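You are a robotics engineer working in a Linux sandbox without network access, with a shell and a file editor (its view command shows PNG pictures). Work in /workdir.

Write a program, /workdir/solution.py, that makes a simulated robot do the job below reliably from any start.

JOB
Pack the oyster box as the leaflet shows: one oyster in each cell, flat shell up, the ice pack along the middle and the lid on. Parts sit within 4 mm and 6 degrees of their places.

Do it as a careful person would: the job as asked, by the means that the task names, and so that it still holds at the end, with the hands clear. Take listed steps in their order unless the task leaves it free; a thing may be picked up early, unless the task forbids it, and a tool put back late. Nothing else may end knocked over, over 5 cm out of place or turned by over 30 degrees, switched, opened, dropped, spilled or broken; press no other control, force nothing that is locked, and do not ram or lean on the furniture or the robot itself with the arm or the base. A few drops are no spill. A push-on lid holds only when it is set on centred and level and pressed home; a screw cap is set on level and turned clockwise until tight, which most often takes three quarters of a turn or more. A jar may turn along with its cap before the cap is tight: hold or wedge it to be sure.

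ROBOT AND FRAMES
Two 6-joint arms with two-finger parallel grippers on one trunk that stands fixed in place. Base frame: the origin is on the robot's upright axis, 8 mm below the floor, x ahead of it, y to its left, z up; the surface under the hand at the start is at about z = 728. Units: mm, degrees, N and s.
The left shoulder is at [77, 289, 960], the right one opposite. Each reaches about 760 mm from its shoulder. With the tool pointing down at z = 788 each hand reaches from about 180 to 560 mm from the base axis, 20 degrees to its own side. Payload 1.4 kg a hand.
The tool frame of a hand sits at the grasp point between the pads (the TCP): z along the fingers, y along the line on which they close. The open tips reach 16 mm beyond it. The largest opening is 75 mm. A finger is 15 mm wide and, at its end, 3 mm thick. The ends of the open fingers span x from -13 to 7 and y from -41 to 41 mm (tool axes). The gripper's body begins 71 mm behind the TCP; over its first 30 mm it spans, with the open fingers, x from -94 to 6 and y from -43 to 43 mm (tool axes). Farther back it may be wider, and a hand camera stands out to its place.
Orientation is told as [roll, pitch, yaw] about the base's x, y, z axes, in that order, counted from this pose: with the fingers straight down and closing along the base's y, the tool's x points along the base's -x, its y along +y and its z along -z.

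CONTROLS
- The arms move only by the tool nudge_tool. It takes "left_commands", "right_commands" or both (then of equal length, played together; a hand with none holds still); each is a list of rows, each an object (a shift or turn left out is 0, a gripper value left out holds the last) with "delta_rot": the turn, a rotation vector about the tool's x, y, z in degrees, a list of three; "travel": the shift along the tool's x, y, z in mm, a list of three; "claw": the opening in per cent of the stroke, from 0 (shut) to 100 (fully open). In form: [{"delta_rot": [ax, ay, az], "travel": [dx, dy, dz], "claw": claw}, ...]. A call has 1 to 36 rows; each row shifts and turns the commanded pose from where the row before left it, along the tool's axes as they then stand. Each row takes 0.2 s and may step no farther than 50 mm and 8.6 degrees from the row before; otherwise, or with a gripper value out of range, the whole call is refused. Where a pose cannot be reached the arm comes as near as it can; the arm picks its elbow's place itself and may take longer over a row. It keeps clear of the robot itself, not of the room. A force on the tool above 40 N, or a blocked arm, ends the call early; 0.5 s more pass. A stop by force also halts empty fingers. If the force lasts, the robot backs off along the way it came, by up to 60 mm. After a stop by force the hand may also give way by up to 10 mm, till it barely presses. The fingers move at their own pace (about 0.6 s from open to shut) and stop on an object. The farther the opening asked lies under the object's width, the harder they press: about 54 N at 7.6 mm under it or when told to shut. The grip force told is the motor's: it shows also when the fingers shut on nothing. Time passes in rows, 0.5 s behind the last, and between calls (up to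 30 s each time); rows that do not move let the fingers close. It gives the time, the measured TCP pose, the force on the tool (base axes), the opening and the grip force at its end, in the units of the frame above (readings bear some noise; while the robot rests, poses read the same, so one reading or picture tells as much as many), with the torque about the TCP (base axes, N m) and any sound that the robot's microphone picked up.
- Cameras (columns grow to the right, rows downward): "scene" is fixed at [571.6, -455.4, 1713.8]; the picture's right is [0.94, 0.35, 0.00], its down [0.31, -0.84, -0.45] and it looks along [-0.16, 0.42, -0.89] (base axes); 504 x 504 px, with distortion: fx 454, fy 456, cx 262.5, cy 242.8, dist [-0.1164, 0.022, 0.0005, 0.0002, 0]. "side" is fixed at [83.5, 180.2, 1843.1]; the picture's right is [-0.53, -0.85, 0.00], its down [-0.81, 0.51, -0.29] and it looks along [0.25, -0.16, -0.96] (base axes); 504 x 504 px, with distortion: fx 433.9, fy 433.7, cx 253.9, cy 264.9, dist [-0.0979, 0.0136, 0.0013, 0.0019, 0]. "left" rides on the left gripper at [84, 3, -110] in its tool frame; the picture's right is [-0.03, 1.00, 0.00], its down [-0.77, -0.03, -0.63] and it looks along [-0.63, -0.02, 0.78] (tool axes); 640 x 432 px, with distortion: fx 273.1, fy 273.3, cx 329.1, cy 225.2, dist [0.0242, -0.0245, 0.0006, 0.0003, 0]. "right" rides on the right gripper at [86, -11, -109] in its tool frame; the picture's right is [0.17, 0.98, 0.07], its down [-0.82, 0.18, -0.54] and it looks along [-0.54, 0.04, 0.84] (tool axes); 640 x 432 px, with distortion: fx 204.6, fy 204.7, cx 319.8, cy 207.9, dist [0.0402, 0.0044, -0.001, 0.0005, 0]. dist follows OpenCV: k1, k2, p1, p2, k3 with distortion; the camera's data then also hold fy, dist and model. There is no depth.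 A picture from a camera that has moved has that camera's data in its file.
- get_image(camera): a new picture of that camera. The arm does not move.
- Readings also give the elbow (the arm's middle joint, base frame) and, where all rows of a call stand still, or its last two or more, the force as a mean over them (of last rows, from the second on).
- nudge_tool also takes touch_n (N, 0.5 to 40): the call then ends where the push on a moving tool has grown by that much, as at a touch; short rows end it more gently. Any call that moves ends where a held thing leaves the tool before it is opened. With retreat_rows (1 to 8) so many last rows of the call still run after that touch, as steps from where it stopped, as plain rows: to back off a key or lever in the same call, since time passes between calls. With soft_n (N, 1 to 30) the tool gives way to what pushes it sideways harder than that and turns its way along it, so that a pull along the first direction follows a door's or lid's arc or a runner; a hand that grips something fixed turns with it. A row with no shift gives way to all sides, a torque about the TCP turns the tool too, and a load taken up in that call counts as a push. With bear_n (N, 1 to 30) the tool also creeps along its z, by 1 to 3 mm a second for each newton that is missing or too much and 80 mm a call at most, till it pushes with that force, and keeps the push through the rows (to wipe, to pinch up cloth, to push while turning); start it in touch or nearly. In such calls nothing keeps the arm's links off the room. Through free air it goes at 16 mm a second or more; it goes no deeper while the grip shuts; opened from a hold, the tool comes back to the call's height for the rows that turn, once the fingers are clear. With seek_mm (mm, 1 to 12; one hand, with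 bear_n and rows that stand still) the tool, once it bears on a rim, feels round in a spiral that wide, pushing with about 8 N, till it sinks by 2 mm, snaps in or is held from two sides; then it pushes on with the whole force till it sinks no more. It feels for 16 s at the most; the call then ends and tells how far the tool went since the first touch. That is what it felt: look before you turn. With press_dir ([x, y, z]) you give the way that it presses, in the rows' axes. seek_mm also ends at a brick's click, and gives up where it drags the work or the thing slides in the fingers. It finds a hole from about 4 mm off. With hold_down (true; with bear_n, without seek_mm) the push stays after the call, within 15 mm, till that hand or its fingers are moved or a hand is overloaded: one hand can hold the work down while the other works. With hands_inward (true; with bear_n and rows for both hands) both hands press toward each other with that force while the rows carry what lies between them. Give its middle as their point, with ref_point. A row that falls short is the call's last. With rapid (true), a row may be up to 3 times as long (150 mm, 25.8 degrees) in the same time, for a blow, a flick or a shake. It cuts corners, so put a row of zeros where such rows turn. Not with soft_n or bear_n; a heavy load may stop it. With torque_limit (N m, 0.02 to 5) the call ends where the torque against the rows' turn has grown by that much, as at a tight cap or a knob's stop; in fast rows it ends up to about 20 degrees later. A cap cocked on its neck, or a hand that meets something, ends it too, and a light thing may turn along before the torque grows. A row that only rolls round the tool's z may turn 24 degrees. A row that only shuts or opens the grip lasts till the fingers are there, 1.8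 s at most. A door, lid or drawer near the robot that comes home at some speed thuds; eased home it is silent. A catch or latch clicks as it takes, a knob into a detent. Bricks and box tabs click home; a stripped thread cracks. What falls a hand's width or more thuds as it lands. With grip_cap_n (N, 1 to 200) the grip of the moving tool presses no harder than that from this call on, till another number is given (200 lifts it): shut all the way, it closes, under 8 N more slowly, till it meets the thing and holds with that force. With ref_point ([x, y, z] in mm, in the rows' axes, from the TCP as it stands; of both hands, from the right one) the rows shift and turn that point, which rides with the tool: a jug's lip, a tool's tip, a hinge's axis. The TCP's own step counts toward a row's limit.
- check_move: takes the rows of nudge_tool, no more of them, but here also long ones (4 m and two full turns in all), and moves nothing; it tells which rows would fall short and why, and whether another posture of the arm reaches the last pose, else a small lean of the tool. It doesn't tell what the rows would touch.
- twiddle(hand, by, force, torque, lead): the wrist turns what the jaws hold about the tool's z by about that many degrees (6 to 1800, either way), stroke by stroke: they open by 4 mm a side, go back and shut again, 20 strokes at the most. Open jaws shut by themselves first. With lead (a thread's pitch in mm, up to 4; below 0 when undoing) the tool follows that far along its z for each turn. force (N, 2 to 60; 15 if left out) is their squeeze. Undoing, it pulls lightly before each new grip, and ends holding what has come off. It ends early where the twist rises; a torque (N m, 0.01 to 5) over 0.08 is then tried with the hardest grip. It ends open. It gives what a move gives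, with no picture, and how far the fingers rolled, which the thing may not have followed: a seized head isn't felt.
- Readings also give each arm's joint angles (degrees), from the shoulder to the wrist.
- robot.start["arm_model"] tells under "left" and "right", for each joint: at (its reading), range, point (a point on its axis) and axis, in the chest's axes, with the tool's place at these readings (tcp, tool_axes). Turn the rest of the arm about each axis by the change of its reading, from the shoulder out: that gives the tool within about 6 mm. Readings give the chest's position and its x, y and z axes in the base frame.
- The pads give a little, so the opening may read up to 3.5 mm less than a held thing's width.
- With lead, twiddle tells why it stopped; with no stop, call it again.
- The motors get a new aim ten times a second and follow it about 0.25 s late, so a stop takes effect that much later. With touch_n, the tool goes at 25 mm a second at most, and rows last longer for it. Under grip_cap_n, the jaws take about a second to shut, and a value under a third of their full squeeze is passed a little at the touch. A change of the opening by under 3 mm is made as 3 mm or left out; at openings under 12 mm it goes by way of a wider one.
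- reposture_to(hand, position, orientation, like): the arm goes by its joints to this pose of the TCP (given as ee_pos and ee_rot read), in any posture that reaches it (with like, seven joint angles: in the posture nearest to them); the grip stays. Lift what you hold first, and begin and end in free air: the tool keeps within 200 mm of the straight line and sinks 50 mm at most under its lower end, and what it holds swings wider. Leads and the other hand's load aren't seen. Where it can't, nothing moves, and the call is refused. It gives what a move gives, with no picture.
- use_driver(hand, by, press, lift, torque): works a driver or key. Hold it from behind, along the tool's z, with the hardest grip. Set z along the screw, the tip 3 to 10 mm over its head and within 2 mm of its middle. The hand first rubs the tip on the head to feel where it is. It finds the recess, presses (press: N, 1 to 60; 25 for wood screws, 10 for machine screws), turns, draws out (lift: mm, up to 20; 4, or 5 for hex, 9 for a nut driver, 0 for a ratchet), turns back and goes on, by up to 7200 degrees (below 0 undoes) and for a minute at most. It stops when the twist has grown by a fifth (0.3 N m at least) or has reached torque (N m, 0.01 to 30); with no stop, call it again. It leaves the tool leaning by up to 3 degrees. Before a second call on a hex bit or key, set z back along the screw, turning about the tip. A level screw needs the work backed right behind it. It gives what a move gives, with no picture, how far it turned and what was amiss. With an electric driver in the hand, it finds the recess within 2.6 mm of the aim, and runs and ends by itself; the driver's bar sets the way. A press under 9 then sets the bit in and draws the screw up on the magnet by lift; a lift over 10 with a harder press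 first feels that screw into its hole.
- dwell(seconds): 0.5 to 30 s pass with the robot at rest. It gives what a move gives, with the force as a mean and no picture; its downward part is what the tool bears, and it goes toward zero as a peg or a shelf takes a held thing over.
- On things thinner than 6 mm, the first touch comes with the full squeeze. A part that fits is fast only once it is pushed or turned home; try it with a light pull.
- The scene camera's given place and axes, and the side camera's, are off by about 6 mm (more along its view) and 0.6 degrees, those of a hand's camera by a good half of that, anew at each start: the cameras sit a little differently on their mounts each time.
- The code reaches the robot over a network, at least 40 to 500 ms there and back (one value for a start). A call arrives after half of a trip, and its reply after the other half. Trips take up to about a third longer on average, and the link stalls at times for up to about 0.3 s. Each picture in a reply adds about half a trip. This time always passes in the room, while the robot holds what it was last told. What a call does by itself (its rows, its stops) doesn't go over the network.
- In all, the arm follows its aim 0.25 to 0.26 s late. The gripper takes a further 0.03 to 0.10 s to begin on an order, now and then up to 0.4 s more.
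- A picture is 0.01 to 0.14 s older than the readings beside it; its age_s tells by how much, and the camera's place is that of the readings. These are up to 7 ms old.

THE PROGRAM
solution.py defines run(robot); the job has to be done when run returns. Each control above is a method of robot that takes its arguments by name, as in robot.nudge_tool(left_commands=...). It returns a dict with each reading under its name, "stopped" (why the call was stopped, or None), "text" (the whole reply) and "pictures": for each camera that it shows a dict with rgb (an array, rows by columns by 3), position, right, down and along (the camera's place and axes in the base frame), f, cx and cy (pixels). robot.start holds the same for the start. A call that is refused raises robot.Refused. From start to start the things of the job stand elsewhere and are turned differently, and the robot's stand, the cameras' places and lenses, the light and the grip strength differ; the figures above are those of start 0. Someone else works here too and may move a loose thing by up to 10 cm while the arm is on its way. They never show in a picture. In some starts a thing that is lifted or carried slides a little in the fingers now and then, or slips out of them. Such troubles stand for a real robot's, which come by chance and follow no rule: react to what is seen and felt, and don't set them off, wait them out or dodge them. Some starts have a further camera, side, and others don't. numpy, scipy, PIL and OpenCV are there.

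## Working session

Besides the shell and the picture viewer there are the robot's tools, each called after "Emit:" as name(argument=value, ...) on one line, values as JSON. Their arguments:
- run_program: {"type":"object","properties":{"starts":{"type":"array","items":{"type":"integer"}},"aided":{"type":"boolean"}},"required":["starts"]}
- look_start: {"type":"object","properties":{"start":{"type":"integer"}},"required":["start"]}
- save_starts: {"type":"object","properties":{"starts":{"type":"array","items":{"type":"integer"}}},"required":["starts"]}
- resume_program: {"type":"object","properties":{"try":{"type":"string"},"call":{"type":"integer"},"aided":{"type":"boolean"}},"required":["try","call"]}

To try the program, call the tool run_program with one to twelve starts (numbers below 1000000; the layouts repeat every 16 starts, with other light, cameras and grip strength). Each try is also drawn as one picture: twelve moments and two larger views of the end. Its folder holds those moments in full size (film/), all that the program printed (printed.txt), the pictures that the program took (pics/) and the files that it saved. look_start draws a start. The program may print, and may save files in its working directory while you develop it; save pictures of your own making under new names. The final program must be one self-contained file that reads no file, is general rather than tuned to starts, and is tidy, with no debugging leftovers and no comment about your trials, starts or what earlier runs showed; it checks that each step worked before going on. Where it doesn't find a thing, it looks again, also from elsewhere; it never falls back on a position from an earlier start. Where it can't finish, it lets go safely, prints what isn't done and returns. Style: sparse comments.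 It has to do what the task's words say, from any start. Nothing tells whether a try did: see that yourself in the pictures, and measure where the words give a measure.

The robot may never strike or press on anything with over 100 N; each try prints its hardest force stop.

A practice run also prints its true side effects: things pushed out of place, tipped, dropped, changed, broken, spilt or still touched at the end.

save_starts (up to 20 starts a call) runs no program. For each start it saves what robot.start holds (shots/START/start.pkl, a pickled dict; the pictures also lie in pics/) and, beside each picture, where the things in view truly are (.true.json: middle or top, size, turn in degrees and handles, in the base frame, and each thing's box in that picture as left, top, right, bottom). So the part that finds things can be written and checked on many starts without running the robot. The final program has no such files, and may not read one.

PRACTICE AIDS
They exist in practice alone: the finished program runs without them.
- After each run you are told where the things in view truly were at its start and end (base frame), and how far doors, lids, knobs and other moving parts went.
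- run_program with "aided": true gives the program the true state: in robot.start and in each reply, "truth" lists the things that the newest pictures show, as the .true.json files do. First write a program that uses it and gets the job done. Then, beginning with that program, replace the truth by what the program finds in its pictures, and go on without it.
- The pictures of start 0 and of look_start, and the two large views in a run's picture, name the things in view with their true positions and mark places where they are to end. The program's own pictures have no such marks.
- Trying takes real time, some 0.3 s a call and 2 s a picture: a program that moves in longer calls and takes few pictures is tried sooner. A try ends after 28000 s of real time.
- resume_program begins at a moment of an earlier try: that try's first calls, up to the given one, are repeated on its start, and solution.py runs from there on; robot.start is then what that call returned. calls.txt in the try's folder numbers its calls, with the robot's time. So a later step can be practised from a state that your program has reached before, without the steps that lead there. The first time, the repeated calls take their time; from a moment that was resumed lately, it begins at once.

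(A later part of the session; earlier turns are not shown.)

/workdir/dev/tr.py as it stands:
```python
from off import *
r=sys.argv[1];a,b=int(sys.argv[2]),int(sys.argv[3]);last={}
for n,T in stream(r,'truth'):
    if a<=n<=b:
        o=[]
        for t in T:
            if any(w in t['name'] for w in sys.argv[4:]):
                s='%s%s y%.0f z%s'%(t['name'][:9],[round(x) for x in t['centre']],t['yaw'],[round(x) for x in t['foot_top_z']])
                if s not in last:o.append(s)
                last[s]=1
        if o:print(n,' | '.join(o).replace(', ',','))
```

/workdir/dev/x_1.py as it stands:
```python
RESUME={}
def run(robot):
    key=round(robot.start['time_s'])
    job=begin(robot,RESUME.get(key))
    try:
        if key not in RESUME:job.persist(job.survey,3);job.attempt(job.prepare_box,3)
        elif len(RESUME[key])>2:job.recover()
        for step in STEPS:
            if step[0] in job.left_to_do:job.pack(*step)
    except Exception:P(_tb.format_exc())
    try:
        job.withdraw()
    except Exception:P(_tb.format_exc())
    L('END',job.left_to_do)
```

Emit:
run_program(starts=[113,106,107,100,110,109,99,101], aided=true)

```text
start 113: the program ran to its end; ended at 1840 s after 648 calls; force stops 0; side effects: none; picture: runs/044_start113/film.png
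truly, at the start (base frame, mm): oyster box middle [472.0, 80.0, 755.0], turned -178.0 degrees; long divider middle [629.0, 352.0, 748.0], turned -104.0 degrees; short divider middle [666.0, 343.0, 748.0], turned 76.0 degrees; short divider middle [702.0, 333.0, 748.0], turned 76.0 degrees; cupped oyster middle [429.0, -122.0, 743.0], turned -162.0 degrees; cupped oyster middle [411.0, -224.0, 743.0], turned -82.0 degrees; cupped oyster middle [389.0, -297.0, 743.0], turned -66.0 degrees; cupped oyster middle [330.0, -128.0, 743.0], turned -102.0 degrees; cupped oyster middle [307.0, -205.0, 743.0], turned 81.0 degrees; cupped oyster middle [277.0, -294.0, 743.0], turned -83.0 degrees; ice pack middle [571.0, -294.0, 728.0], turned -74.0 degrees; box lid middle [467.0, 395.0, 734.0], turned -103.0 degrees; ice pan middle [364.0, -206.0, 728.0], turned -102.0 degrees; divider block middle [666.0, 343.0, 729.0], turned -104.0 degrees
truly, at the end (base frame, mm): oyster box middle [447.0, 108.0, 755.0], turned 167.0 degrees; long divider middle [446.0, 109.0, 745.0], turned 167.0 degrees; short divider middle [489.0, 99.0, 745.0], turned -103.0 degrees; short divider middle [404.0, 118.0, 745.0], turned 77.0 degrees; cupped oyster middle [544.0, 143.0, 738.0], turned -13.0 degrees; cupped oyster middle [521.0, 38.0, 738.0], turned -11.0 degrees; cupped oyster middle [435.0, 54.0, 738.0], turned -13.0 degrees; cupped oyster middle [458.0, 161.0, 738.0], turned -13.0 degrees; cupped oyster middle [374.0, 182.0, 738.0], turned -12.0 degrees; cupped oyster middle [348.0, 73.0, 738.0], turned -13.0 degrees; ice pack middle [445.0, 109.0, 775.0], turned -12.0 degrees; box lid middle [447.0, 108.0, 798.0], turned 167.0 degrees; ice pan middle [364.0, -206.0, 728.0], turned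 -102.0 degrees; yellow gift tin middle [301.0, -831.0, 729.0], turned -71.0 degrees
Trying again: the left arm was stopped: stopped in row 8 (left hand): the held thing left the tool; the commanded pose is now the measured one.

start 106: the program ran to its end; ended at 499 s after 159 calls; force stops 0; side effects: none; picture: runs/044_start106/film.png
truly, at the start (base frame, mm): oyster box middle [491.0, 54.0, 754.0], turned -15.0 degrees; long divider middle [625.0, 291.0, 748.0], turned -102.0 degrees; short divider middle [658.0, 284.0, 748.0], turned 78.0 degrees; short divider middle [691.0, 277.0, 748.0], turned 78.0 degrees; cupped oyster middle [416.0, -187.0, 744.0], turned 61.0 degrees; cupped oyster middle [407.0, -262.0, 744.0], turned 115.0 degrees; cupped oyster middle [355.0, -337.0, 744.0], turned 20.0 degrees; cupped oyster middle [307.0, -143.0, 744.0], turned -141.0 degrees; cupped oyster middle [309.0, -219.0, 744.0], turned -132.0 degrees; cupped oyster middle [273.0, -315.0, 744.0], turned -88.0 degrees; ice pack middle [567.0, -232.0, 731.0], turned -120.0 degrees; box lid middle [476.0, 427.0, 736.0], turned -110.0 degrees; ice pan middle [348.0, -236.0, 731.0], turned -108.0 degrees; divider block middle [658.0, 284.0, 732.0], turned -102.0 degrees
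truly, at the end (base frame, mm): oyster box middle [491.0, 54.0, 754.0], turned -15.0 degrees; long divider middle [625.0, 291.0, 748.0], turned -102.0 degrees; short divider middle [658.0, 284.0, 748.0], turned 78.0 degrees; short divider middle [691.0, 277.0, 748.0], turned 78.0 degrees; cupped oyster middle [416.0, -187.0, 744.0], turned 61.0 degrees; cupped oyster middle [407.0, -262.0, 744.0], turned 115.0 degrees; cupped oyster middle [355.0, -337.0, 744.0], turned 20.0 degrees; cupped oyster middle [307.0, -143.0, 744.0], turned -141.0 degrees; cupped oyster middle [309.0, -219.0, 744.0], turned -132.0 degrees; cupped oyster middle [273.0, -315.0, 744.0], turned -88.0 degrees; ice pack middle [567.0, -232.0, 731.0], turned -120.0 degrees; box lid middle [476.0, 427.0, 736.0], turned -110.0 degrees; ice pan middle [348.0, -236.0, 731.0], turned -108.0 degrees; yellow gift tin middle [319.0, -815.0, 749.0], turned -58.0 degrees
Trying again: the leaflet was not found.
Trying again: the leaflet was not found.
Trying again: the leaflet was not found.

start 107: the program ran to its end; ended at 1178 s after 362 calls; force stops 0; side effects: ob pan was pushed out of place; ob box hangs over the edge; picture: runs/044_start107/film.png
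truly, at the start (base frame, mm): oyster box middle [489.0, 73.0, 764.0], turned -83.0 degrees; long divider middle [700.0, 356.0, 757.0], turned -102.0 degrees; short divider middle [736.0, 349.0, 757.0], turned 78.0 degrees; short divider middle [772.0, 341.0, 757.0], turned 78.0 degrees; cupped oyster middle [511.0, -173.0, 752.0], turned -99.0 degrees; cupped oyster middle [498.0, -276.0, 752.0], turned 0.0 degrees; cupped oyster middle [469.0, -352.0, 752.0], turned -146.0 degrees; cupped oyster middle [408.0, -156.0, 752.0], turned -70.0 degrees; cupped oyster middle [398.0, -246.0, 752.0], turned 7.0 degrees; cupped oyster middle [364.0, -328.0, 752.0], turned 85.0 degrees; ice pack middle [646.0, -218.0, 738.0], turned -108.0 degrees; box lid middle [555.0, 378.0, 744.0], turned -106.0 degrees; ice pan middle [436.0, -261.0, 738.0], turned -105.0 degrees; yellow gift tin middle [337.0, -804.0, 740.0], turned -39.0 degrees
truly, at the end (base frame, mm): oyster box middle [290.0, -173.0, 764.0], turned -81.0 degrees; long divider middle [290.0, -172.0, 754.0], turned 99.0 degrees; short divider middle [283.0, -132.0, 754.0], turned 9.0 degrees; short divider middle [591.0, 289.0, 757.0], turned 55.0 degrees; cupped oyster middle [452.0, -305.0, 752.0], turned -74.0 degrees; cupped oyster middle [483.0, -405.0, 752.0], turned 25.0 degrees; cupped oyster middle [489.0, -486.0, 752.0], turned -121.0 degrees; cupped oyster middle [352.0, -332.0, 752.0], turned -46.0 degrees; cupped oyster middle [381.0, -419.0, 752.0], turned 31.0 degrees; cupped oyster middle [383.0, -508.0, 752.0], turned 109.0 degrees; ice pack middle [646.0, -218.0, 738.0], turned -108.0 degrees; box lid middle [491.0, 521.0, 744.0], turned -122.0 degrees; ice pan middle [421.0, -417.0, 738.0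], turned -80.0 degrees; divider block middle [562.0, 310.0, 739.0], turned -125.0 degrees; yellow gift tin middle [337.0, -804.0, 740.0], turned -39.0 degrees
Trying again: the lid is not where it was.
Trying again: the box is not where it was.
Trying again: the box is not where it was.
Trying again: the box is not where it was.
Trying again: the box is not where it was.
Trying again: the short divider does not go back into the block.
Trying again: no hand can bring the short divider to its place.
Trying again: no hand can bring the short divider to its place.
Trying again: no hand can bring the short divider to its place.
Trying again: no hand can bring the short divider to its place.
Trying again: no hand can bring the short divider to its place.
Trying again: no hand can bring the short divider to its place.

start 100: the program ran to its end; ended at 1860 s after 731 calls; force stops 0; side effects: none; picture: runs/044_start100/film.png
truly, at the start (base frame, mm): oyster box middle [476.0, 128.0, 750.0], turned -7.0 degrees; long divider middle [574.0, 465.0, 744.0], turned -89.0 degrees; short divider middle [610.0, 465.0, 744.0], turned 91.0 degrees; short divider middle [646.0, 465.0, 744.0], turned 91.0 degrees; cupped oyster middle [525.0, -121.0, 738.0], turned 18.0 degrees; cupped oyster middle [495.0, -184.0, 738.0], turned 62.0 degrees; cupped oyster middle [500.0, -266.0, 738.0], turned -12.0 degrees; cupped oyster middle [412.0, -92.0, 738.0], turned 41.0 degrees; cupped oyster middle [394.0, -162.0, 738.0], turned -163.0 degrees; cupped oyster middle [377.0, -255.0, 738.0], turned -89.0 degrees; ice pack middle [728.0, -130.0, 725.0], turned 160.0 degrees; box lid middle [425.0, 452.0, 731.0], turned 91.0 degrees; yellow gift tin middle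 [453.0, -725.0, 727.0], turned 18.0 degrees; ice pan middle [447.0, -173.0, 724.0], turned -102.0 degrees
truly, at the end (base frame, mm): oyster box middle [467.0, 143.0, 750.0], turned -5.0 degrees; long divider middle [467.0, 143.0, 741.0], turned -5.0 degrees; short divider middle [426.0, 147.0, 741.0], turned 85.0 degrees; short divider middle [508.0, 140.0, 741.0], turned -95.0 degrees; cupped oyster middle [470.0, 196.0, 734.0], turned -6.0 degrees; cupped oyster middle [545.0, 85.0, 734.0], turned -5.0 degrees; cupped oyster middle [462.0, 93.0, 734.0], turned -5.0 degrees; cupped oyster middle [391.0, 200.0, 734.0], turned -4.0 degrees; cupped oyster middle [551.0, 188.0, 734.0], turned -5.0 degrees; cupped oyster middle [381.0, 100.0, 734.0], turned -5.0 degrees; ice pack middle [466.0, 145.0, 769.0], turned 175.0 degrees; box lid middle [466.0, 144.0, 791.0], turned -5.0 degrees; yellow gift tin middle [453.0, -725.0, 727.0], turned 18.0 degrees; divider block middle [609.0, 463.0, 726.0], turned -90.0 degrees; ice pan middle [447.0, -173.0, 724.0], turned -102.0 degrees

start 110: the program ran to its end; ended at 1734 s after 601 calls; force stops 0; side effects: none; picture: runs/044_start110/film.png
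truly, at the start (base frame, mm): oyster box middle [450.0, 105.0, 758.0], turned -139.0 degrees; long divider middle [599.0, 390.0, 751.0], turned -103.0 degrees; short divider middle [635.0, 381.0, 751.0], turned 77.0 degrees; short divider middle [671.0, 373.0, 751.0], turned 77.0 degrees; cupped oyster middle [392.0, -157.0, 746.0], turned 75.0 degrees; cupped oyster middle [377.0, -224.0, 746.0], turned 123.0 degrees; cupped oyster middle [357.0, -314.0, 746.0], turned 86.0 degrees; cupped oyster middle [299.0, -109.0, 746.0], turned 39.0 degrees; cupped oyster middle [280.0, -188.0, 746.0], turned 33.0 degrees; cupped oyster middle [258.0, -267.0, 746.0], turned 27.0 degrees; ice pack middle [575.0, -222.0, 732.0], turned 168.0 degrees; box lid middle [451.0, 437.0, 738.0], turned -99.0 degrees; ice pan middle [322.0, -206.0, 732.0], turned -108.0 degrees; divider block middle [635.0, 381.0, 733.0], turned -103.0 degrees
truly, at the end (base frame, mm): oyster box middle [444.0, 111.0, 758.0], turned -139.0 degrees; long divider middle [443.0, 110.0, 748.0], turned 41.0 degrees; short divider middle [412.0, 82.0, 748.0], turned 131.0 degrees; short divider middle [475.0, 138.0, 748.0], turned 131.0 degrees; cupped oyster middle [477.0, 72.0, 741.0], turned 41.0 degrees; cupped oyster middle [345.0, 93.0, 741.0], turned 40.0 degrees; cupped oyster middle [415.0, 14.0, 741.0], turned 41.0 degrees; cupped oyster middle [407.0, 152.0, 741.0], turned 42.0 degrees; cupped oyster middle [471.0, 206.0, 741.0], turned 42.0 degrees; cupped oyster middle [543.0, 128.0, 741.0], turned 41.0 degrees; ice pack middle [442.0, 109.0, 778.0], turned -139.0 degrees; box lid middle [444.0, 111.0, 800.0], turned -139.0 degrees; ice pan middle [322.0, -206.0, 732.0], turned -108.0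 degrees; yellow gift tin middle [218.0, -757.0, 733.0], turned -15.0 degrees; divider block middle [632.0, 379.0, 733.0], turned -104.0 degrees

start 109: the program ran to its end; ended at 1775 s after 579 calls; force stops 0; side effects: none; picture: runs/044_start109/film.png
truly, at the start (base frame, mm): oyster box middle [306.0, 250.0, 754.0], turned 8.0 degrees; long divider middle [317.0, 570.0, 740.0], turned -80.0 degrees; short divider middle [371.0, 572.0, 748.0], turned 103.0 degrees; short divider middle [405.0, 580.0, 748.0], turned 103.0 degrees; cupped oyster middle [399.0, -18.0, 743.0], turned -68.0 degrees; cupped oyster middle [440.0, -67.0, 743.0], turned 129.0 degrees; cupped oyster middle [471.0, -123.0, 743.0], turned -57.0 degrees; cupped oyster middle [309.0, -21.0, 743.0], turned -107.0 degrees; cupped oyster middle [342.0, -105.0, 743.0], turned 27.0 degrees; cupped oyster middle [350.0, -201.0, 743.0], turned 99.0 degrees; ice pack middle [565.0, -28.0, 730.0], turned 95.0 degrees; box lid middle [171.0, 579.0, 735.0], turned -81.0 degrees; ice pan middle [385.0, -90.0, 730.0], turned -68.0 degrees; leaflet middle [668.0, 237.0, 845.0], turned -72.0 degrees; divider block middle [371.0, 572.0, 731.0], turned -77.0 degrees
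truly, at the end (base frame, mm): oyster box middle [318.0, 242.0, 754.0], turned 10.0 degrees; long divider middle [318.0, 243.0, 745.0], turned -170.0 degrees; short divider middle [279.0, 236.0, 745.0], turned -80.0 degrees; short divider middle [356.0, 249.0, 745.0], turned -80.0 degrees; cupped oyster middle [387.0, 304.0, 738.0], turned 10.0 degrees; cupped oyster middle [328.0, 194.0, 738.0], turned 11.0 degrees; cupped oyster middle [249.0, 179.0, 738.0], turned 10.0 degrees; cupped oyster middle [309.0, 292.0, 738.0], turned 10.0 degrees; cupped oyster middle [404.0, 210.0, 738.0], turned 11.0 degrees; cupped oyster middle [231.0, 278.0, 738.0], turned 9.0 degrees; ice pack middle [317.0, 242.0, 772.0], turned -170.0 degrees; box lid middle [318.0, 243.0, 793.0], turned -170.0 degrees; divider block middle [371.0, 572.0, 731.0], turned -77.0 degrees; yellow gift tin middle [571.0, -703.0, 732.0], turned 33.0 degrees
Trying again: the left hand came down on something.
Trying again: the left arm was stopped: stopped in row 8 (left hand): the held thing left the tool; the commanded pose is now the measured one.
Trying again: the left arm was stopped: stopped in row 8 (left hand): the held thing left the tool; the commanded pose is now the measured one.

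start 99: the program ran to its end; ended at 1488 s after 539 calls; force stops 0; side effects: none; picture: runs/044_start99/film.png
truly, at the start (base frame, mm): oyster box middle [343.0, 254.0, 746.0], turned -168.0 degrees; long divider middle [375.0, 563.0, 739.0], turned -84.0 degrees; short divider middle [410.0, 567.0, 739.0], turned 96.0 degrees; short divider middle [445.0, 570.0, 739.0], turned 96.0 degrees; cupped oyster middle [399.0, 33.0, 735.0], turned -57.0 degrees; cupped oyster middle [403.0, -29.0, 735.0], turned -80.0 degrees; cupped oyster middle [414.0, -124.0, 735.0], turned -100.0 degrees; cupped oyster middle [291.0, 24.0, 735.0], turned 146.0 degrees; cupped oyster middle [318.0, -83.0, 735.0], turned -72.0 degrees; cupped oyster middle [327.0, -149.0, 735.0], turned 134.0 degrees; ice pack middle [590.0, -35.0, 721.0], turned 111.0 degrees; box lid middle [214.0, 547.0, 727.0], turned -83.0 degrees; divider block middle [410.0, 567.0, 722.0], turned -84.0 degrees; yellow gift tin middle [484.0, -639.0, 723.0], turned 37.0 degrees; ice pan middle [360.0, -56.0, 721.0], turned -76.0 degrees; leaflet middle [643.0, 343.0, 836.0], turned -79.0 degrees
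truly, at the end (base frame, mm): oyster box middle [341.0, 256.0, 746.0], turned -166.0 degrees; long divider middle [341.0, 256.0, 736.0], turned -166.0 degrees; short divider middle [302.0, 247.0, 736.0], turned -76.0 degrees; short divider middle [380.0, 266.0, 736.0], turned -76.0 degrees; cupped oyster middle [352.0, 209.0, 730.0], turned -167.0 degrees; cupped oyster middle [409.0, 325.0, 730.0], turned -165.0 degrees; cupped oyster middle [432.0, 226.0, 730.0], turned -165.0 degrees; cupped oyster middle [250.0, 288.0, 730.0], turned -166.0 degrees; cupped oyster middle [275.0, 189.0, 730.0], turned -167.0 degrees; cupped oyster middle [327.0, 306.0, 730.0], turned -166.0 degrees; ice pack middle [341.0, 257.0, 765.0], turned -166.0 degrees; box lid middle [342.0, 257.0, 786.0], turned -166.0 degrees; divider block middle [411.0, 567.0, 722.0], turned -84.0 degrees; yellow gift tin middle [484.0, -639.0, 723.0], turned 37.0 degrees; leaflet middle [643.0, 343.0, 836.0], turned -79.0 degrees

start 101: the program ran to its end; ended at 1449 s after 557 calls; force stops 0; side effects: none; picture: runs/044_start101/film.png
truly, at the start (base frame, mm): oyster box middle [350.0, 322.0, 761.0], turned 99.0 degrees; long divider middle [341.0, 602.0, 755.0], turned -89.0 degrees; short divider middle [375.0, 603.0, 755.0], turned 91.0 degrees; short divider middle [409.0, 604.0, 755.0], turned 91.0 degrees; cupped oyster middle [366.0, 39.0, 750.0], turned -77.0 degrees; cupped oyster middle [397.0, -47.0, 750.0], turned 81.0 degrees; cupped oyster middle [430.0, -99.0, 750.0], turned -91.0 degrees; cupped oyster middle [277.0, 23.0, 750.0], turned -161.0 degrees; cupped oyster middle [290.0, -67.0, 750.0], turned -18.0 degrees; cupped oyster middle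 [327.0, -158.0, 750.0], turned -134.0 degrees; ice pack middle [663.0, -4.0, 737.0], turned -133.0 degrees; box lid middle [148.0, 596.0, 742.0], turned -71.0 degrees; divider block middle [375.0, 603.0, 738.0], turned -89.0 degrees; leaflet middle [623.0, 453.0, 853.0], turned -73.0 degrees; yellow gift tin middle [459.0, -599.0, 740.0], turned 8.0 degrees; ice pan middle [344.0, -51.0, 737.0], turned -74.0 degrees
truly, at the end (base frame, mm): oyster box middle [341.0, 315.0, 761.0], turned 99.0 degrees; long divider middle [341.0, 315.0, 752.0], turned 99.0 degrees; short divider middle [346.0, 277.0, 752.0], turned 9.0 degrees; short divider middle [335.0, 353.0, 752.0], turned 9.0 degrees; cupped oyster middle [389.0, 322.0, 745.0], turned -83.0 degrees; cupped oyster middle [295.0, 309.0, 745.0], turned -82.0 degrees; cupped oyster middle [376.0, 400.0, 745.0], turned -82.0 degrees; cupped oyster middle [281.0, 384.0, 745.0], turned -82.0 degrees; cupped oyster middle [306.0, 231.0, 745.0], turned -81.0 degrees; cupped oyster middle [401.0, 246.0, 745.0], turned -81.0 degrees; ice pack middle [341.0, 315.0, 779.0], turned -81.0 degrees; box lid middle [340.0, 315.0, 799.0], turned 99.0 degrees; divider block middle [374.0, 603.0, 738.0], turned -88.0 degrees; yellow gift tin middle [459.0, -599.0, 740.0], turned 8.0 degrees; leaflet middle [623.0, 453.0, 853.0], turned -73.0 degrees; blue gift box left inner wall middle [517.0, -756.0, 729.0], turned to 0.0 degrees (shut 90.0, open 0.0)
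truly, parts that move: blue gift box left inner wall turns from 90 (shut) to 0 (open) degrees: 0 at the start, 0 to 0 on the way, 0 at the end; blue gift box left wall top turns from 90 (shut) to 0 (open) degrees: 0 at the start, 0 to 0 on the way, 0 at the end
```

```bash
cd /workdir; cp dev/old/solution_042.py solution.py; ls -la runs/044_start107 runs/044_start106 | awk '{print $5,$9}' | tr '\n' ' '; echo; grep -n "SAY" runs/044_start107/out.txt | head -8; grep -v MISFIT runs/044_start107/out.txt | awk '$1>=215 && $1<=300' | cut -c1-140 | head -90
```

```text
    4096 . 4096 .. 0 aligns.pkl 3450 calls.txt 4096 film 1249914 film.png 90501 follow.pkl 501 out.txt 4096 pics 123 printed.txt 123628 solution.py 76128 texts.txt 131055 truth.pkl       4096 . 4096 .. 20020605 aligns.pkl 8093 calls.txt 14213104 ck_104.pkl 14213430 ck_136.pkl 14214530 ck_168.pkl 14214229 ck_184.pkl 14214223 ck_188.pkl 14213968 ck_194.pkl 14213966 ck_198.pkl 14213962 ck_204.pkl 14213967 ck_208.pkl 14213970 ck_214.pkl 14213970 ck_218.pkl 14214240 ck_241.pkl 14214207 ck_250.pkl 14213986 ck_278.pkl 14214069 ck_293.pkl 14214481 ck_307.pkl 14214211 ck_319.pkl 14214491 ck_333.pkl 14214223 ck_347.pkl 14214498 ck_361.pkl 14213141 ck_95.pkl 14213219 ck_98.pkl 4096 film 1357047 film.png 225254 follow.pkl 17649 out.txt 12288 pics 664 printed.txt 123628 solution.py 207872 texts.txt 231995 truth.pkl 4080820 views.pkl 
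17:98 t314 SAY Trying again: the lid is not where it was.
106:184 t544 SAY Trying again: the box is not where it was.
116:194 t578 SAY Trying again: the box is not where it was.
126:204 t608 SAY Trying again: the box is not where it was.
137:214 t644 SAY Trying again: the box is not where it was.
179:241 t726 SAY Trying again: the short divider does not go back into the block.
231:278 t824 SAY Trying again: no hand can bring the short divider to its place.
242:293 t885 SAY Trying again: no hand can bring the short divider to its place.
218 t658     align#45 box 0.86 853 [ 5.  -0.2 -0.   0.   0.  -0.1]
218 t658     align#46 box 0.86 853 [-0. -0. -0.  0.  0. -0.]
218 t658    SEARCH box [ 290. -173.  728.] 0.86 853
218 t658   LOCATED box [ 290. -173.  728.]
218 t658 ck
218 t658  PUT short divider
218 t658   PUT short divider
221 t676    align#47 block 0.98 279 [ 0.1  1.2 -0.1  0.3 -0.1 -0.1]
221 t676    align#48 short divider 0.98 108 [-0.  -0.6 -0.5  1.5  1.7 -0.8]
221 t676    align#49 short divider 0.98 105 [-0.9 -0.1  1.3 -0.   2.4  0.1]
222 t679    steer [-6.7 0.0 15.3|-0.5 -1.5 -1.1] -> [-2.2 -2.4 1.4|-1.2 0.2 -0.4]
223 t679    align#50 block 0.99 293 [ 0.9  0.2 -0.9  0.3  0.1  0.6]
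223 t679    align#51 short divider 0.98 108 [-0.2  0.   0.2 -0.2  0.3  0.2]
223 t679    align#52 short divider 0.98 106 [-2.7 -0.1  1.9  0.   1.9  0.1]
224 t681    steer [-0.1 -1.2 4.4|-0.9 -0.1 -0.8] -> [0.3 0.6 3.1|-0.3 -0.1 -0.2]
225 t683    steer [0.3 0.6 3.1|-0.3 -0.1 -0.2] -> [-0.3 -1.0 4.7|-0.6 0.1 0.3]
226 t685    steer [-0.3 -1.0 4.7|-0.6 0.1 0.3] -> [0.8 0.2 2.7|-0.2 -0.2 0.1]
227 t686    steer [0.8 0.2 2.7|-0.2 -0.2 0.1] -> [1.0 0.5 2.9|-0.2 -0.3 0.1]
228 t688    steer [1.0 0.5 2.9|-0.2 -0.3 0.1] -> [-0.4 -0.9 1.7|-0.7 0.0 -0.1]
229 t690    steer [-0.4 -0.9 1.7|-0.7 0.0 -0.1] -> [-0.2 -0.7 0.6|-0.6 -0.0 0.1]
230 t698     traced [-0.7 -2.5 13.9|-0.5 -0.4 -0.2]
230 t698    wiggled [-0.7 -2.5 13.9|-0.5 -0.4 -0.2]
231 t700    steer [-1.7 -1.8 -10.6|-0.5 -0.4 -0.2] -> [-0.4 -0.3 -5.0|-0.2 0.1 0.0]
232 t700    align#53 block 0.99 288 [-0.3  1.7 -0.9  0.3  0.1  0.2]
232 t700    align#54 short divider 0.98 108 [-0.2  0.1  0.3 -0.3 -0.2  0.3]
232 t700    align#55 short divider 0.98 103 [-3.1 -0.1  2.9  0.2 -0.2  0. ]
233 t702    steer [-1.3 0.1 -3.9|-0.4 0.4 0.0] -> [-0.1 -0.3 0.3|-0.3 0.2 0.0]
234 t710     traced [-0.6 -1.5 14.2|-0.1 -0.3 -0.2]
234 t710    wiggled [-0.6 -1.5 14.2|-0.1 -0.3 -0.2]
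235 t712    steer [1.4 -2.9 -10.4|-0.1 -0.3 -0.2] -> [0.9 -1.1 -2.5|0.5 -0.2 0.2]
236 t712    align#56 block 0.99 285 [-0.4  1.3 -1.   0.4  0.1  0.3]
236 t712    align#57 short divider 0.98 108 [-0.2  0.   0.3  0.1  0.1  0.1]
236 t712    align#58 short divider 0.98 103 [-3.4 -0.1  2.1  0.1  0.8  0.1]
237 t714    steer [-0.3 -0.5 -1.7|0.4 -0.3 0.1] -> [-0.6 -0.1 -4.9|0.5 0.4 0.0]
238 t715    steer [-0.6 -0.1 -4.9|0.5 0.4 0.0] -> [1.3 0.3 1.1|0.5 0.0 -0.0]
239 t717    steer [1.3 0.3 1.1|0.5 0.0 -0.0] -> [0.2 -1.5 -0.9|0.1 0.2 -0.0]
240 t719    steer [0.2 -1.5 -0.9|0.1 0.2 -0.0] -> [-0.8 -0.6 0.1|0.5 -0.0 -0.0]
241 t726     traced [1.7 -0.3 14.9|-0.0 -0.5 -0.2]
241 t726    wiggled [1.7 -0.3 14.9|-0.0 -0.5 -0.2]
241 t726 SAY Trying again: the short divider does not go back into the block.
241 t726 ck
241 t726  RECOVER short divider
242 t729   steer [0.0 -0.0 -17.1|0.0 -0.0 0.0] -> [-1.0 -0.9 -1.4|0.0 0.2 0.0]
246 t739     align#59 box 0.83 1123 [-0. -0.  0. -0.  0.  0.]
246 t739     align#60 box 0.83 1123 [-0. -0.  0. -0.  0. -0.]
246 t739    SEARCH box [ 291. -172.  728.] 0.83 1123
250 t749     align#61 box 0.83 2110 [ 0. -0.  0. -0.  0.  0.]
250 t749     align#62 box 0.83 2111 [-0. -0.  0. -0.  0. -0.]
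250 t749    SEARCH box [ 291. -172.  728.] 0.83 2110
250 t749   LOCATED box [ 291. -172.  728.]
250 t749 ck
250 t749  PUT short divider
258 t781   align#63 box 0.91 844 [-1.1 -0.2  0.3 -0.5  0.5 -0.3]
258 t781   align#64 short divider 0.78 208 [ 1.7 -0.1  2.1  0.2 -0.3 -0. ]
258 t781   align#65 short divider 0.84 210 [  0.4   0.2 -10.9  -0.9  -0.2   0.1]
258 t781   align#66 short divider 0.99 215 [ 12.3   0.3 -10.8  -0.9  -0.2   0.1]
258 t781   align#67 short divider 0.99 215 [  0.4   0.3 -10.8  -0.9  -0.2   0.1]
258 t781   align#68 short divider 0.92 218 [ -1.2   0.3 -10.7  -0.9  -0.1   0.1]
258 t781   align#69 short divider 0.77 196 [-2.9 -0.   0.1 -0.   0.1  0. ]
259 t784   steer [-5.4 3.1 -10.6|0.8 5.5 0.4] -> [-2.0 -1.1 -2.1|0.0 0.2 -0.1]
260 t786   steer [-2.0 -1.1 -2.1|0.0 0.2 -0.1] -> [0.2 -0.6 -1.7|0.3 -0.5 0.1]
261 t788   steer [0.2 -0.6 10.3|0.3 -0.5 0.1] -> [1.0 -1.3 2.1|0.0 -0.7 -0.2]
262 t793   traced [5.7 -2.0 -0.6|-0.1 -1.5 0.3]
262 t793   height 48.4
264 t793   align#70 box 0.87 868 [ 1.  -0.1 -2.  -0.3  0.5 -0.2]
264 t793   align#71 box 0.91 861 [-1.5  0.9  2.3 -0.2  0.3 -0.1]
264 t793   align#72 short divider 0.98 210 [ 0.1  0.   0.1 -0.  -0.1  0. ]
264 t793   align#73 short divider 0.98 210 [ 0. -0. -0. -0. -0. -0.]
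265 t796   steer [-2.3 -2.7 4.3|0.0 -1.4 0.5] -> [0.5 2.3 -9.2|0.8 0.5 0.4]
266 t798   steer [0.5 2.3 -9.2|0.8 0.5 0.4] -> [0.5 -0.9 1.3|-0.4 0.2 0.0]
267 t806    traced [-0.0 0.9 -4.4|0.4 0.1 0.2]
267 t806   wiggled [-0.0 0.9 -4.4|0.4 0.1 0.2]
269 t806   align#74 box 0.88 903 [ 1.5 -1.7  0.8 -0.6  0.5  0.1]
269 t806   align#75 box 0.88 903 [ 0.1 -0.  -0.  -0.1  0.  -0. ]
269 t806   align#76 short divider 0.95 190 [ 0.4  0.1  0.1 -0.1  0.1 -0.1]
269 t806   align#77 short divider 0.95 191 [ 0.3  0.   0.   0.   0.  -0. ]
270 t812    traced [-2.2 -0.4 2.9|-0.4 0.3 -0.0]
270 t812   wiggled [-2.2 -0.4 2.9|-0.4 0.3 -0.0]
270 t812   height 0.9
272 t815   press [-0. -0. -8.] moved [0.1 0.0 0.4|0.0 0.0 0.0]
274 t815   align#78 box 0.88 916 [ 0.4  0.5  0.5 -0.5  0.4 -0.3]
274 t815   align#79 box 0.88 917 [ 0. -0. -0. -0.  0. -0.]
274 t815   align#80 short divider 0.95 169 [-0.  -0.1 -0.  -0.2 -0.5 -0.1]
274 t815   align#81 short divider 0.95 169 [-0. -0.  0. -0. -0. -0.]
274 t815   RELEASE [ 1.6  0.7  1.5  0.2 -0.7  0.3]
275 t818    gap 8.1 -> 8.0 F 0
276 t820    steer [0.0 -0.2 -22.0|0.0 0.0 0.0] -> [0.2 0.6 -0.6|0.1 0.1 -0.1]
277 t823    steer [0.2 0.8 -68.6|0.1 0.1 -0.1] -> [-1.7 2.1 -4.7|0.5 0.3 -0.0]
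278 t824    gap 75.0 -> 74.9 F 0
278 t824 ck
```

View /workdir/runs/044_start107/film.png

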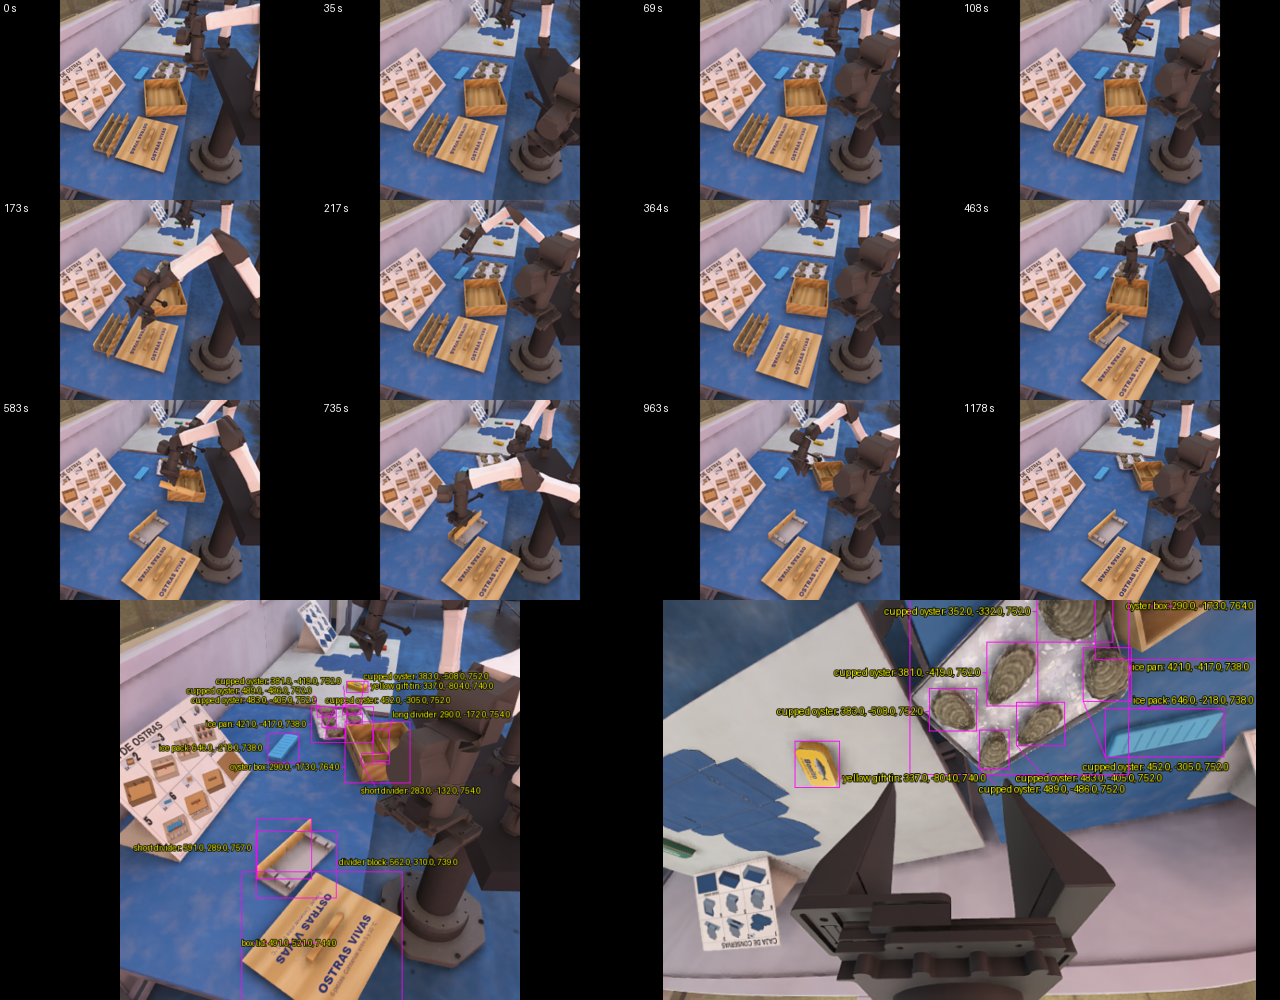

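```bash
cd /workdir/dev; export OMP_NUM_THREADS=1 OPENBLAS_NUM_THREADS=1; grep -v MISFIT ../runs/044_start107/out.txt | awk '$1>=160 && $1<=188' | cut -c1-120; python3 tr.py 044_start107 140 190 "oyster box" "ice pan"; awk '$1>=143 && $1<=184' ../runs/044_start107/texts.txt | grep -E "right_commands" | sed -E 's/left_[^|]*\|//g; s/chest.*//' | tr -s ' ' | cut -c1-420; cat ../runs/044_start106/out.txt
```

```text
160 t491    traced [0.1 1.2 1.7|-0.2 -0.2 0.0]
160 t491   wiggled [0.1 1.2 1.7|-0.2 -0.2 0.0]
160 t491   height -0.3
162 t495   press [-0. -0. -8.] moved [-0.3 -0.8 -0.5|-0.1 0.0 -0.0]
164 t495   align#28 box 0.92 520 [-1.1 -0.2  0.2 -0.5 -0.  -0.4]
164 t495   align#29 long divider 0.93 85 [-0.9  0.4 -0.5  0.5 -1.1 -0.1]
164 t495   align#30 long divider 0.94 53 [ 2.  -0.1 -1.2 -0.1  0.6  0.2]
164 t495   RELEASE [ 0.6 -0.1 -1.9  0.9 -1.  -0.1]
165 t497    gap 28.1 -> 28.2 F 0
166 t499    steer [0.1 -0.0 -22.0|0.0 0.0 0.0] -> [-1.6 1.8 -1.0|0.1 0.2 0.0]
167 t502    steer [-1.7 1.8 -68.8|0.1 0.2 0.0] -> [0.1 0.7 0.8|0.0 0.0 0.0]
168 t503    gap 75.0 -> 74.9 F 0
168 t503 ck
168 t503 ck
168 t503  GRIP left short divider [559. 314. 736.] x-22 p-10 r0 to [462. 113. 735.]
172 t520   align#31 short divider 0.99 161 [ 1.3 -0.8  0.  -0.   0.  -0.2]
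173 t522   steer [5.6 0.3 18.2|0.1 -0.7 0.2] -> [0.3 -0.5 -0.3|0.3 0.1 -0.3]
174 t522   align#32 short divider 0.99 349 [ 0.8  0.4  0.5 -0.  -0.  -0. ]
175 t525   steer [0.7 1.0 20.8|0.2 0.1 -0.3] -> [-0.2 -1.6 2.6|-0.2 -0.1 0.1]
176 t526   steer [-0.2 -1.6 2.6|-0.2 -0.1 0.1] -> [0.5 1.3 1.5|0.1 -0.3 0.2]
177 t528   steer [0.5 1.3 1.5|0.1 -0.3 0.2] -> [0.5 -0.2 -0.1|-0.5 -0.2 -0.2]
179 t532  steer [0.4 -0.1 -30.0|-0.5 -0.2 -0.2] -> [-0.4 -0.3 1.6|-0.4 0.1 -0.3]
179 t532  PUT short divider
184 t544   align#33 box 0.16 853 [ 4.  -6.7  0.1 -0.   0.  -0.1]
184 t544   align#34 box 0.19 860 [ -2.3 -14.   -0.3   0.2  -0.    1. ]
184 t544 SAY Trying again: the box is not where it was.
184 t544 ck
184 t544  RECOVER short divider
188 t559     align#35 box 0.93 956 [ 0. -0. -0.  0. -0.  0.]
188 t559    SEARCH box [398.  12. 728.] 0.93 956
188 t559   LOCATED box [398.  12. 728.]
188 t559 ck
188 t559  PUT short divider
140 oyster bo[455,66,764] y-98 z[728,799] | ice pan[436,-261,738] y-105 z[728,747]
154 oyster bo[456,71,764] y-98 z[728,799]
158 oyster bo[456,72,764] y-98 z[728,799]
163 oyster bo[456,73,764] y-98 z[728,799]
181 oyster bo[397,13,764] y-97 z[728,799] | ice pan[435,-267,738] y-103 z[728,747]
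188 oyster bo[397,13,764] y-98 z[728,799]
147 nudge_tool {'right_commands': 33} real 14.0 time_s: 463.1 | right_ee_pos: [307.2, -89.0, 930.4] | right_ee_rot: [-30.4, -23.0, 93.9] | right_contact_force: [0.8, 1.9, 1.4] | right_ft_torque: [-0.02, 0.05, 0.02] | right_finger_gap: 74.9 | right_gripper_force: 0.1 | right_joint angles: [49.2, -11.5, 0.0, 133.8, 20.8, 97.0, -40.8] | right_elbow: [39.0, -325.2, 1219.0] | right joints allow a turn about the tool's z o
169 nudge_tool {'right_commands': 33} real 5.2 time_s: 510.8 | right_ee_pos: [316.6, -480.5, 990.3] | right_ee_rot: [0.2, -9.6, -35.0] | right_contact_force: [-1.6, 1.3, -2.2] | right_ft_torque: [-0.02, -0.02, -0.01] | right_finger_gap: 74.9 | right_gripper_force: 0.0 | right_joint angles: [-35.2, 9.9, 0.0, 90.6, 69.9, 89.8, -0.2] | right_elbow: [113.1, -338.1, 1220.0] | right joints allow a turn about the tool's z o
182 nudge_tool {'right_commands': 29} real 14.8 time_s: 544.3 | right_ee_pos: [380.3, -0.6, 919.2] | right_ee_rot: [39.2, -4.8, -34.4] | right_contact_force: [0.1, -0.6, -0.7] | right_ft_torque: [0.02, 0.04, -0.04] | right_finger_gap: 74.9 | right_gripper_force: 0.0 | right_joint angles: [33.9, 11.8, 0.0, 117.5, 12.3, 80.0, 70.1] | right_elbow: [121.3, -259.1, 1218.1] | right joints allow a turn about the tool's z of
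53 t148 SAY Trying again: the leaflet was not found.
106 t323 SAY Trying again: the leaflet was not found.
159 t499 SAY Trying again: the leaflet was not found.
Traceback (most recent call last):
  File "<string>", line 6, in run
  File "solution.py", line 2300, in persist
    raise Trouble(troubles[-1] if troubles else f"the {self.part.kind} does not come to lie in its place")
sol_dev.Trouble: the leaflet was not found

159 t499 END ['long divider', 'short divider', 'oyster', 'ice pack', 'lid']
```

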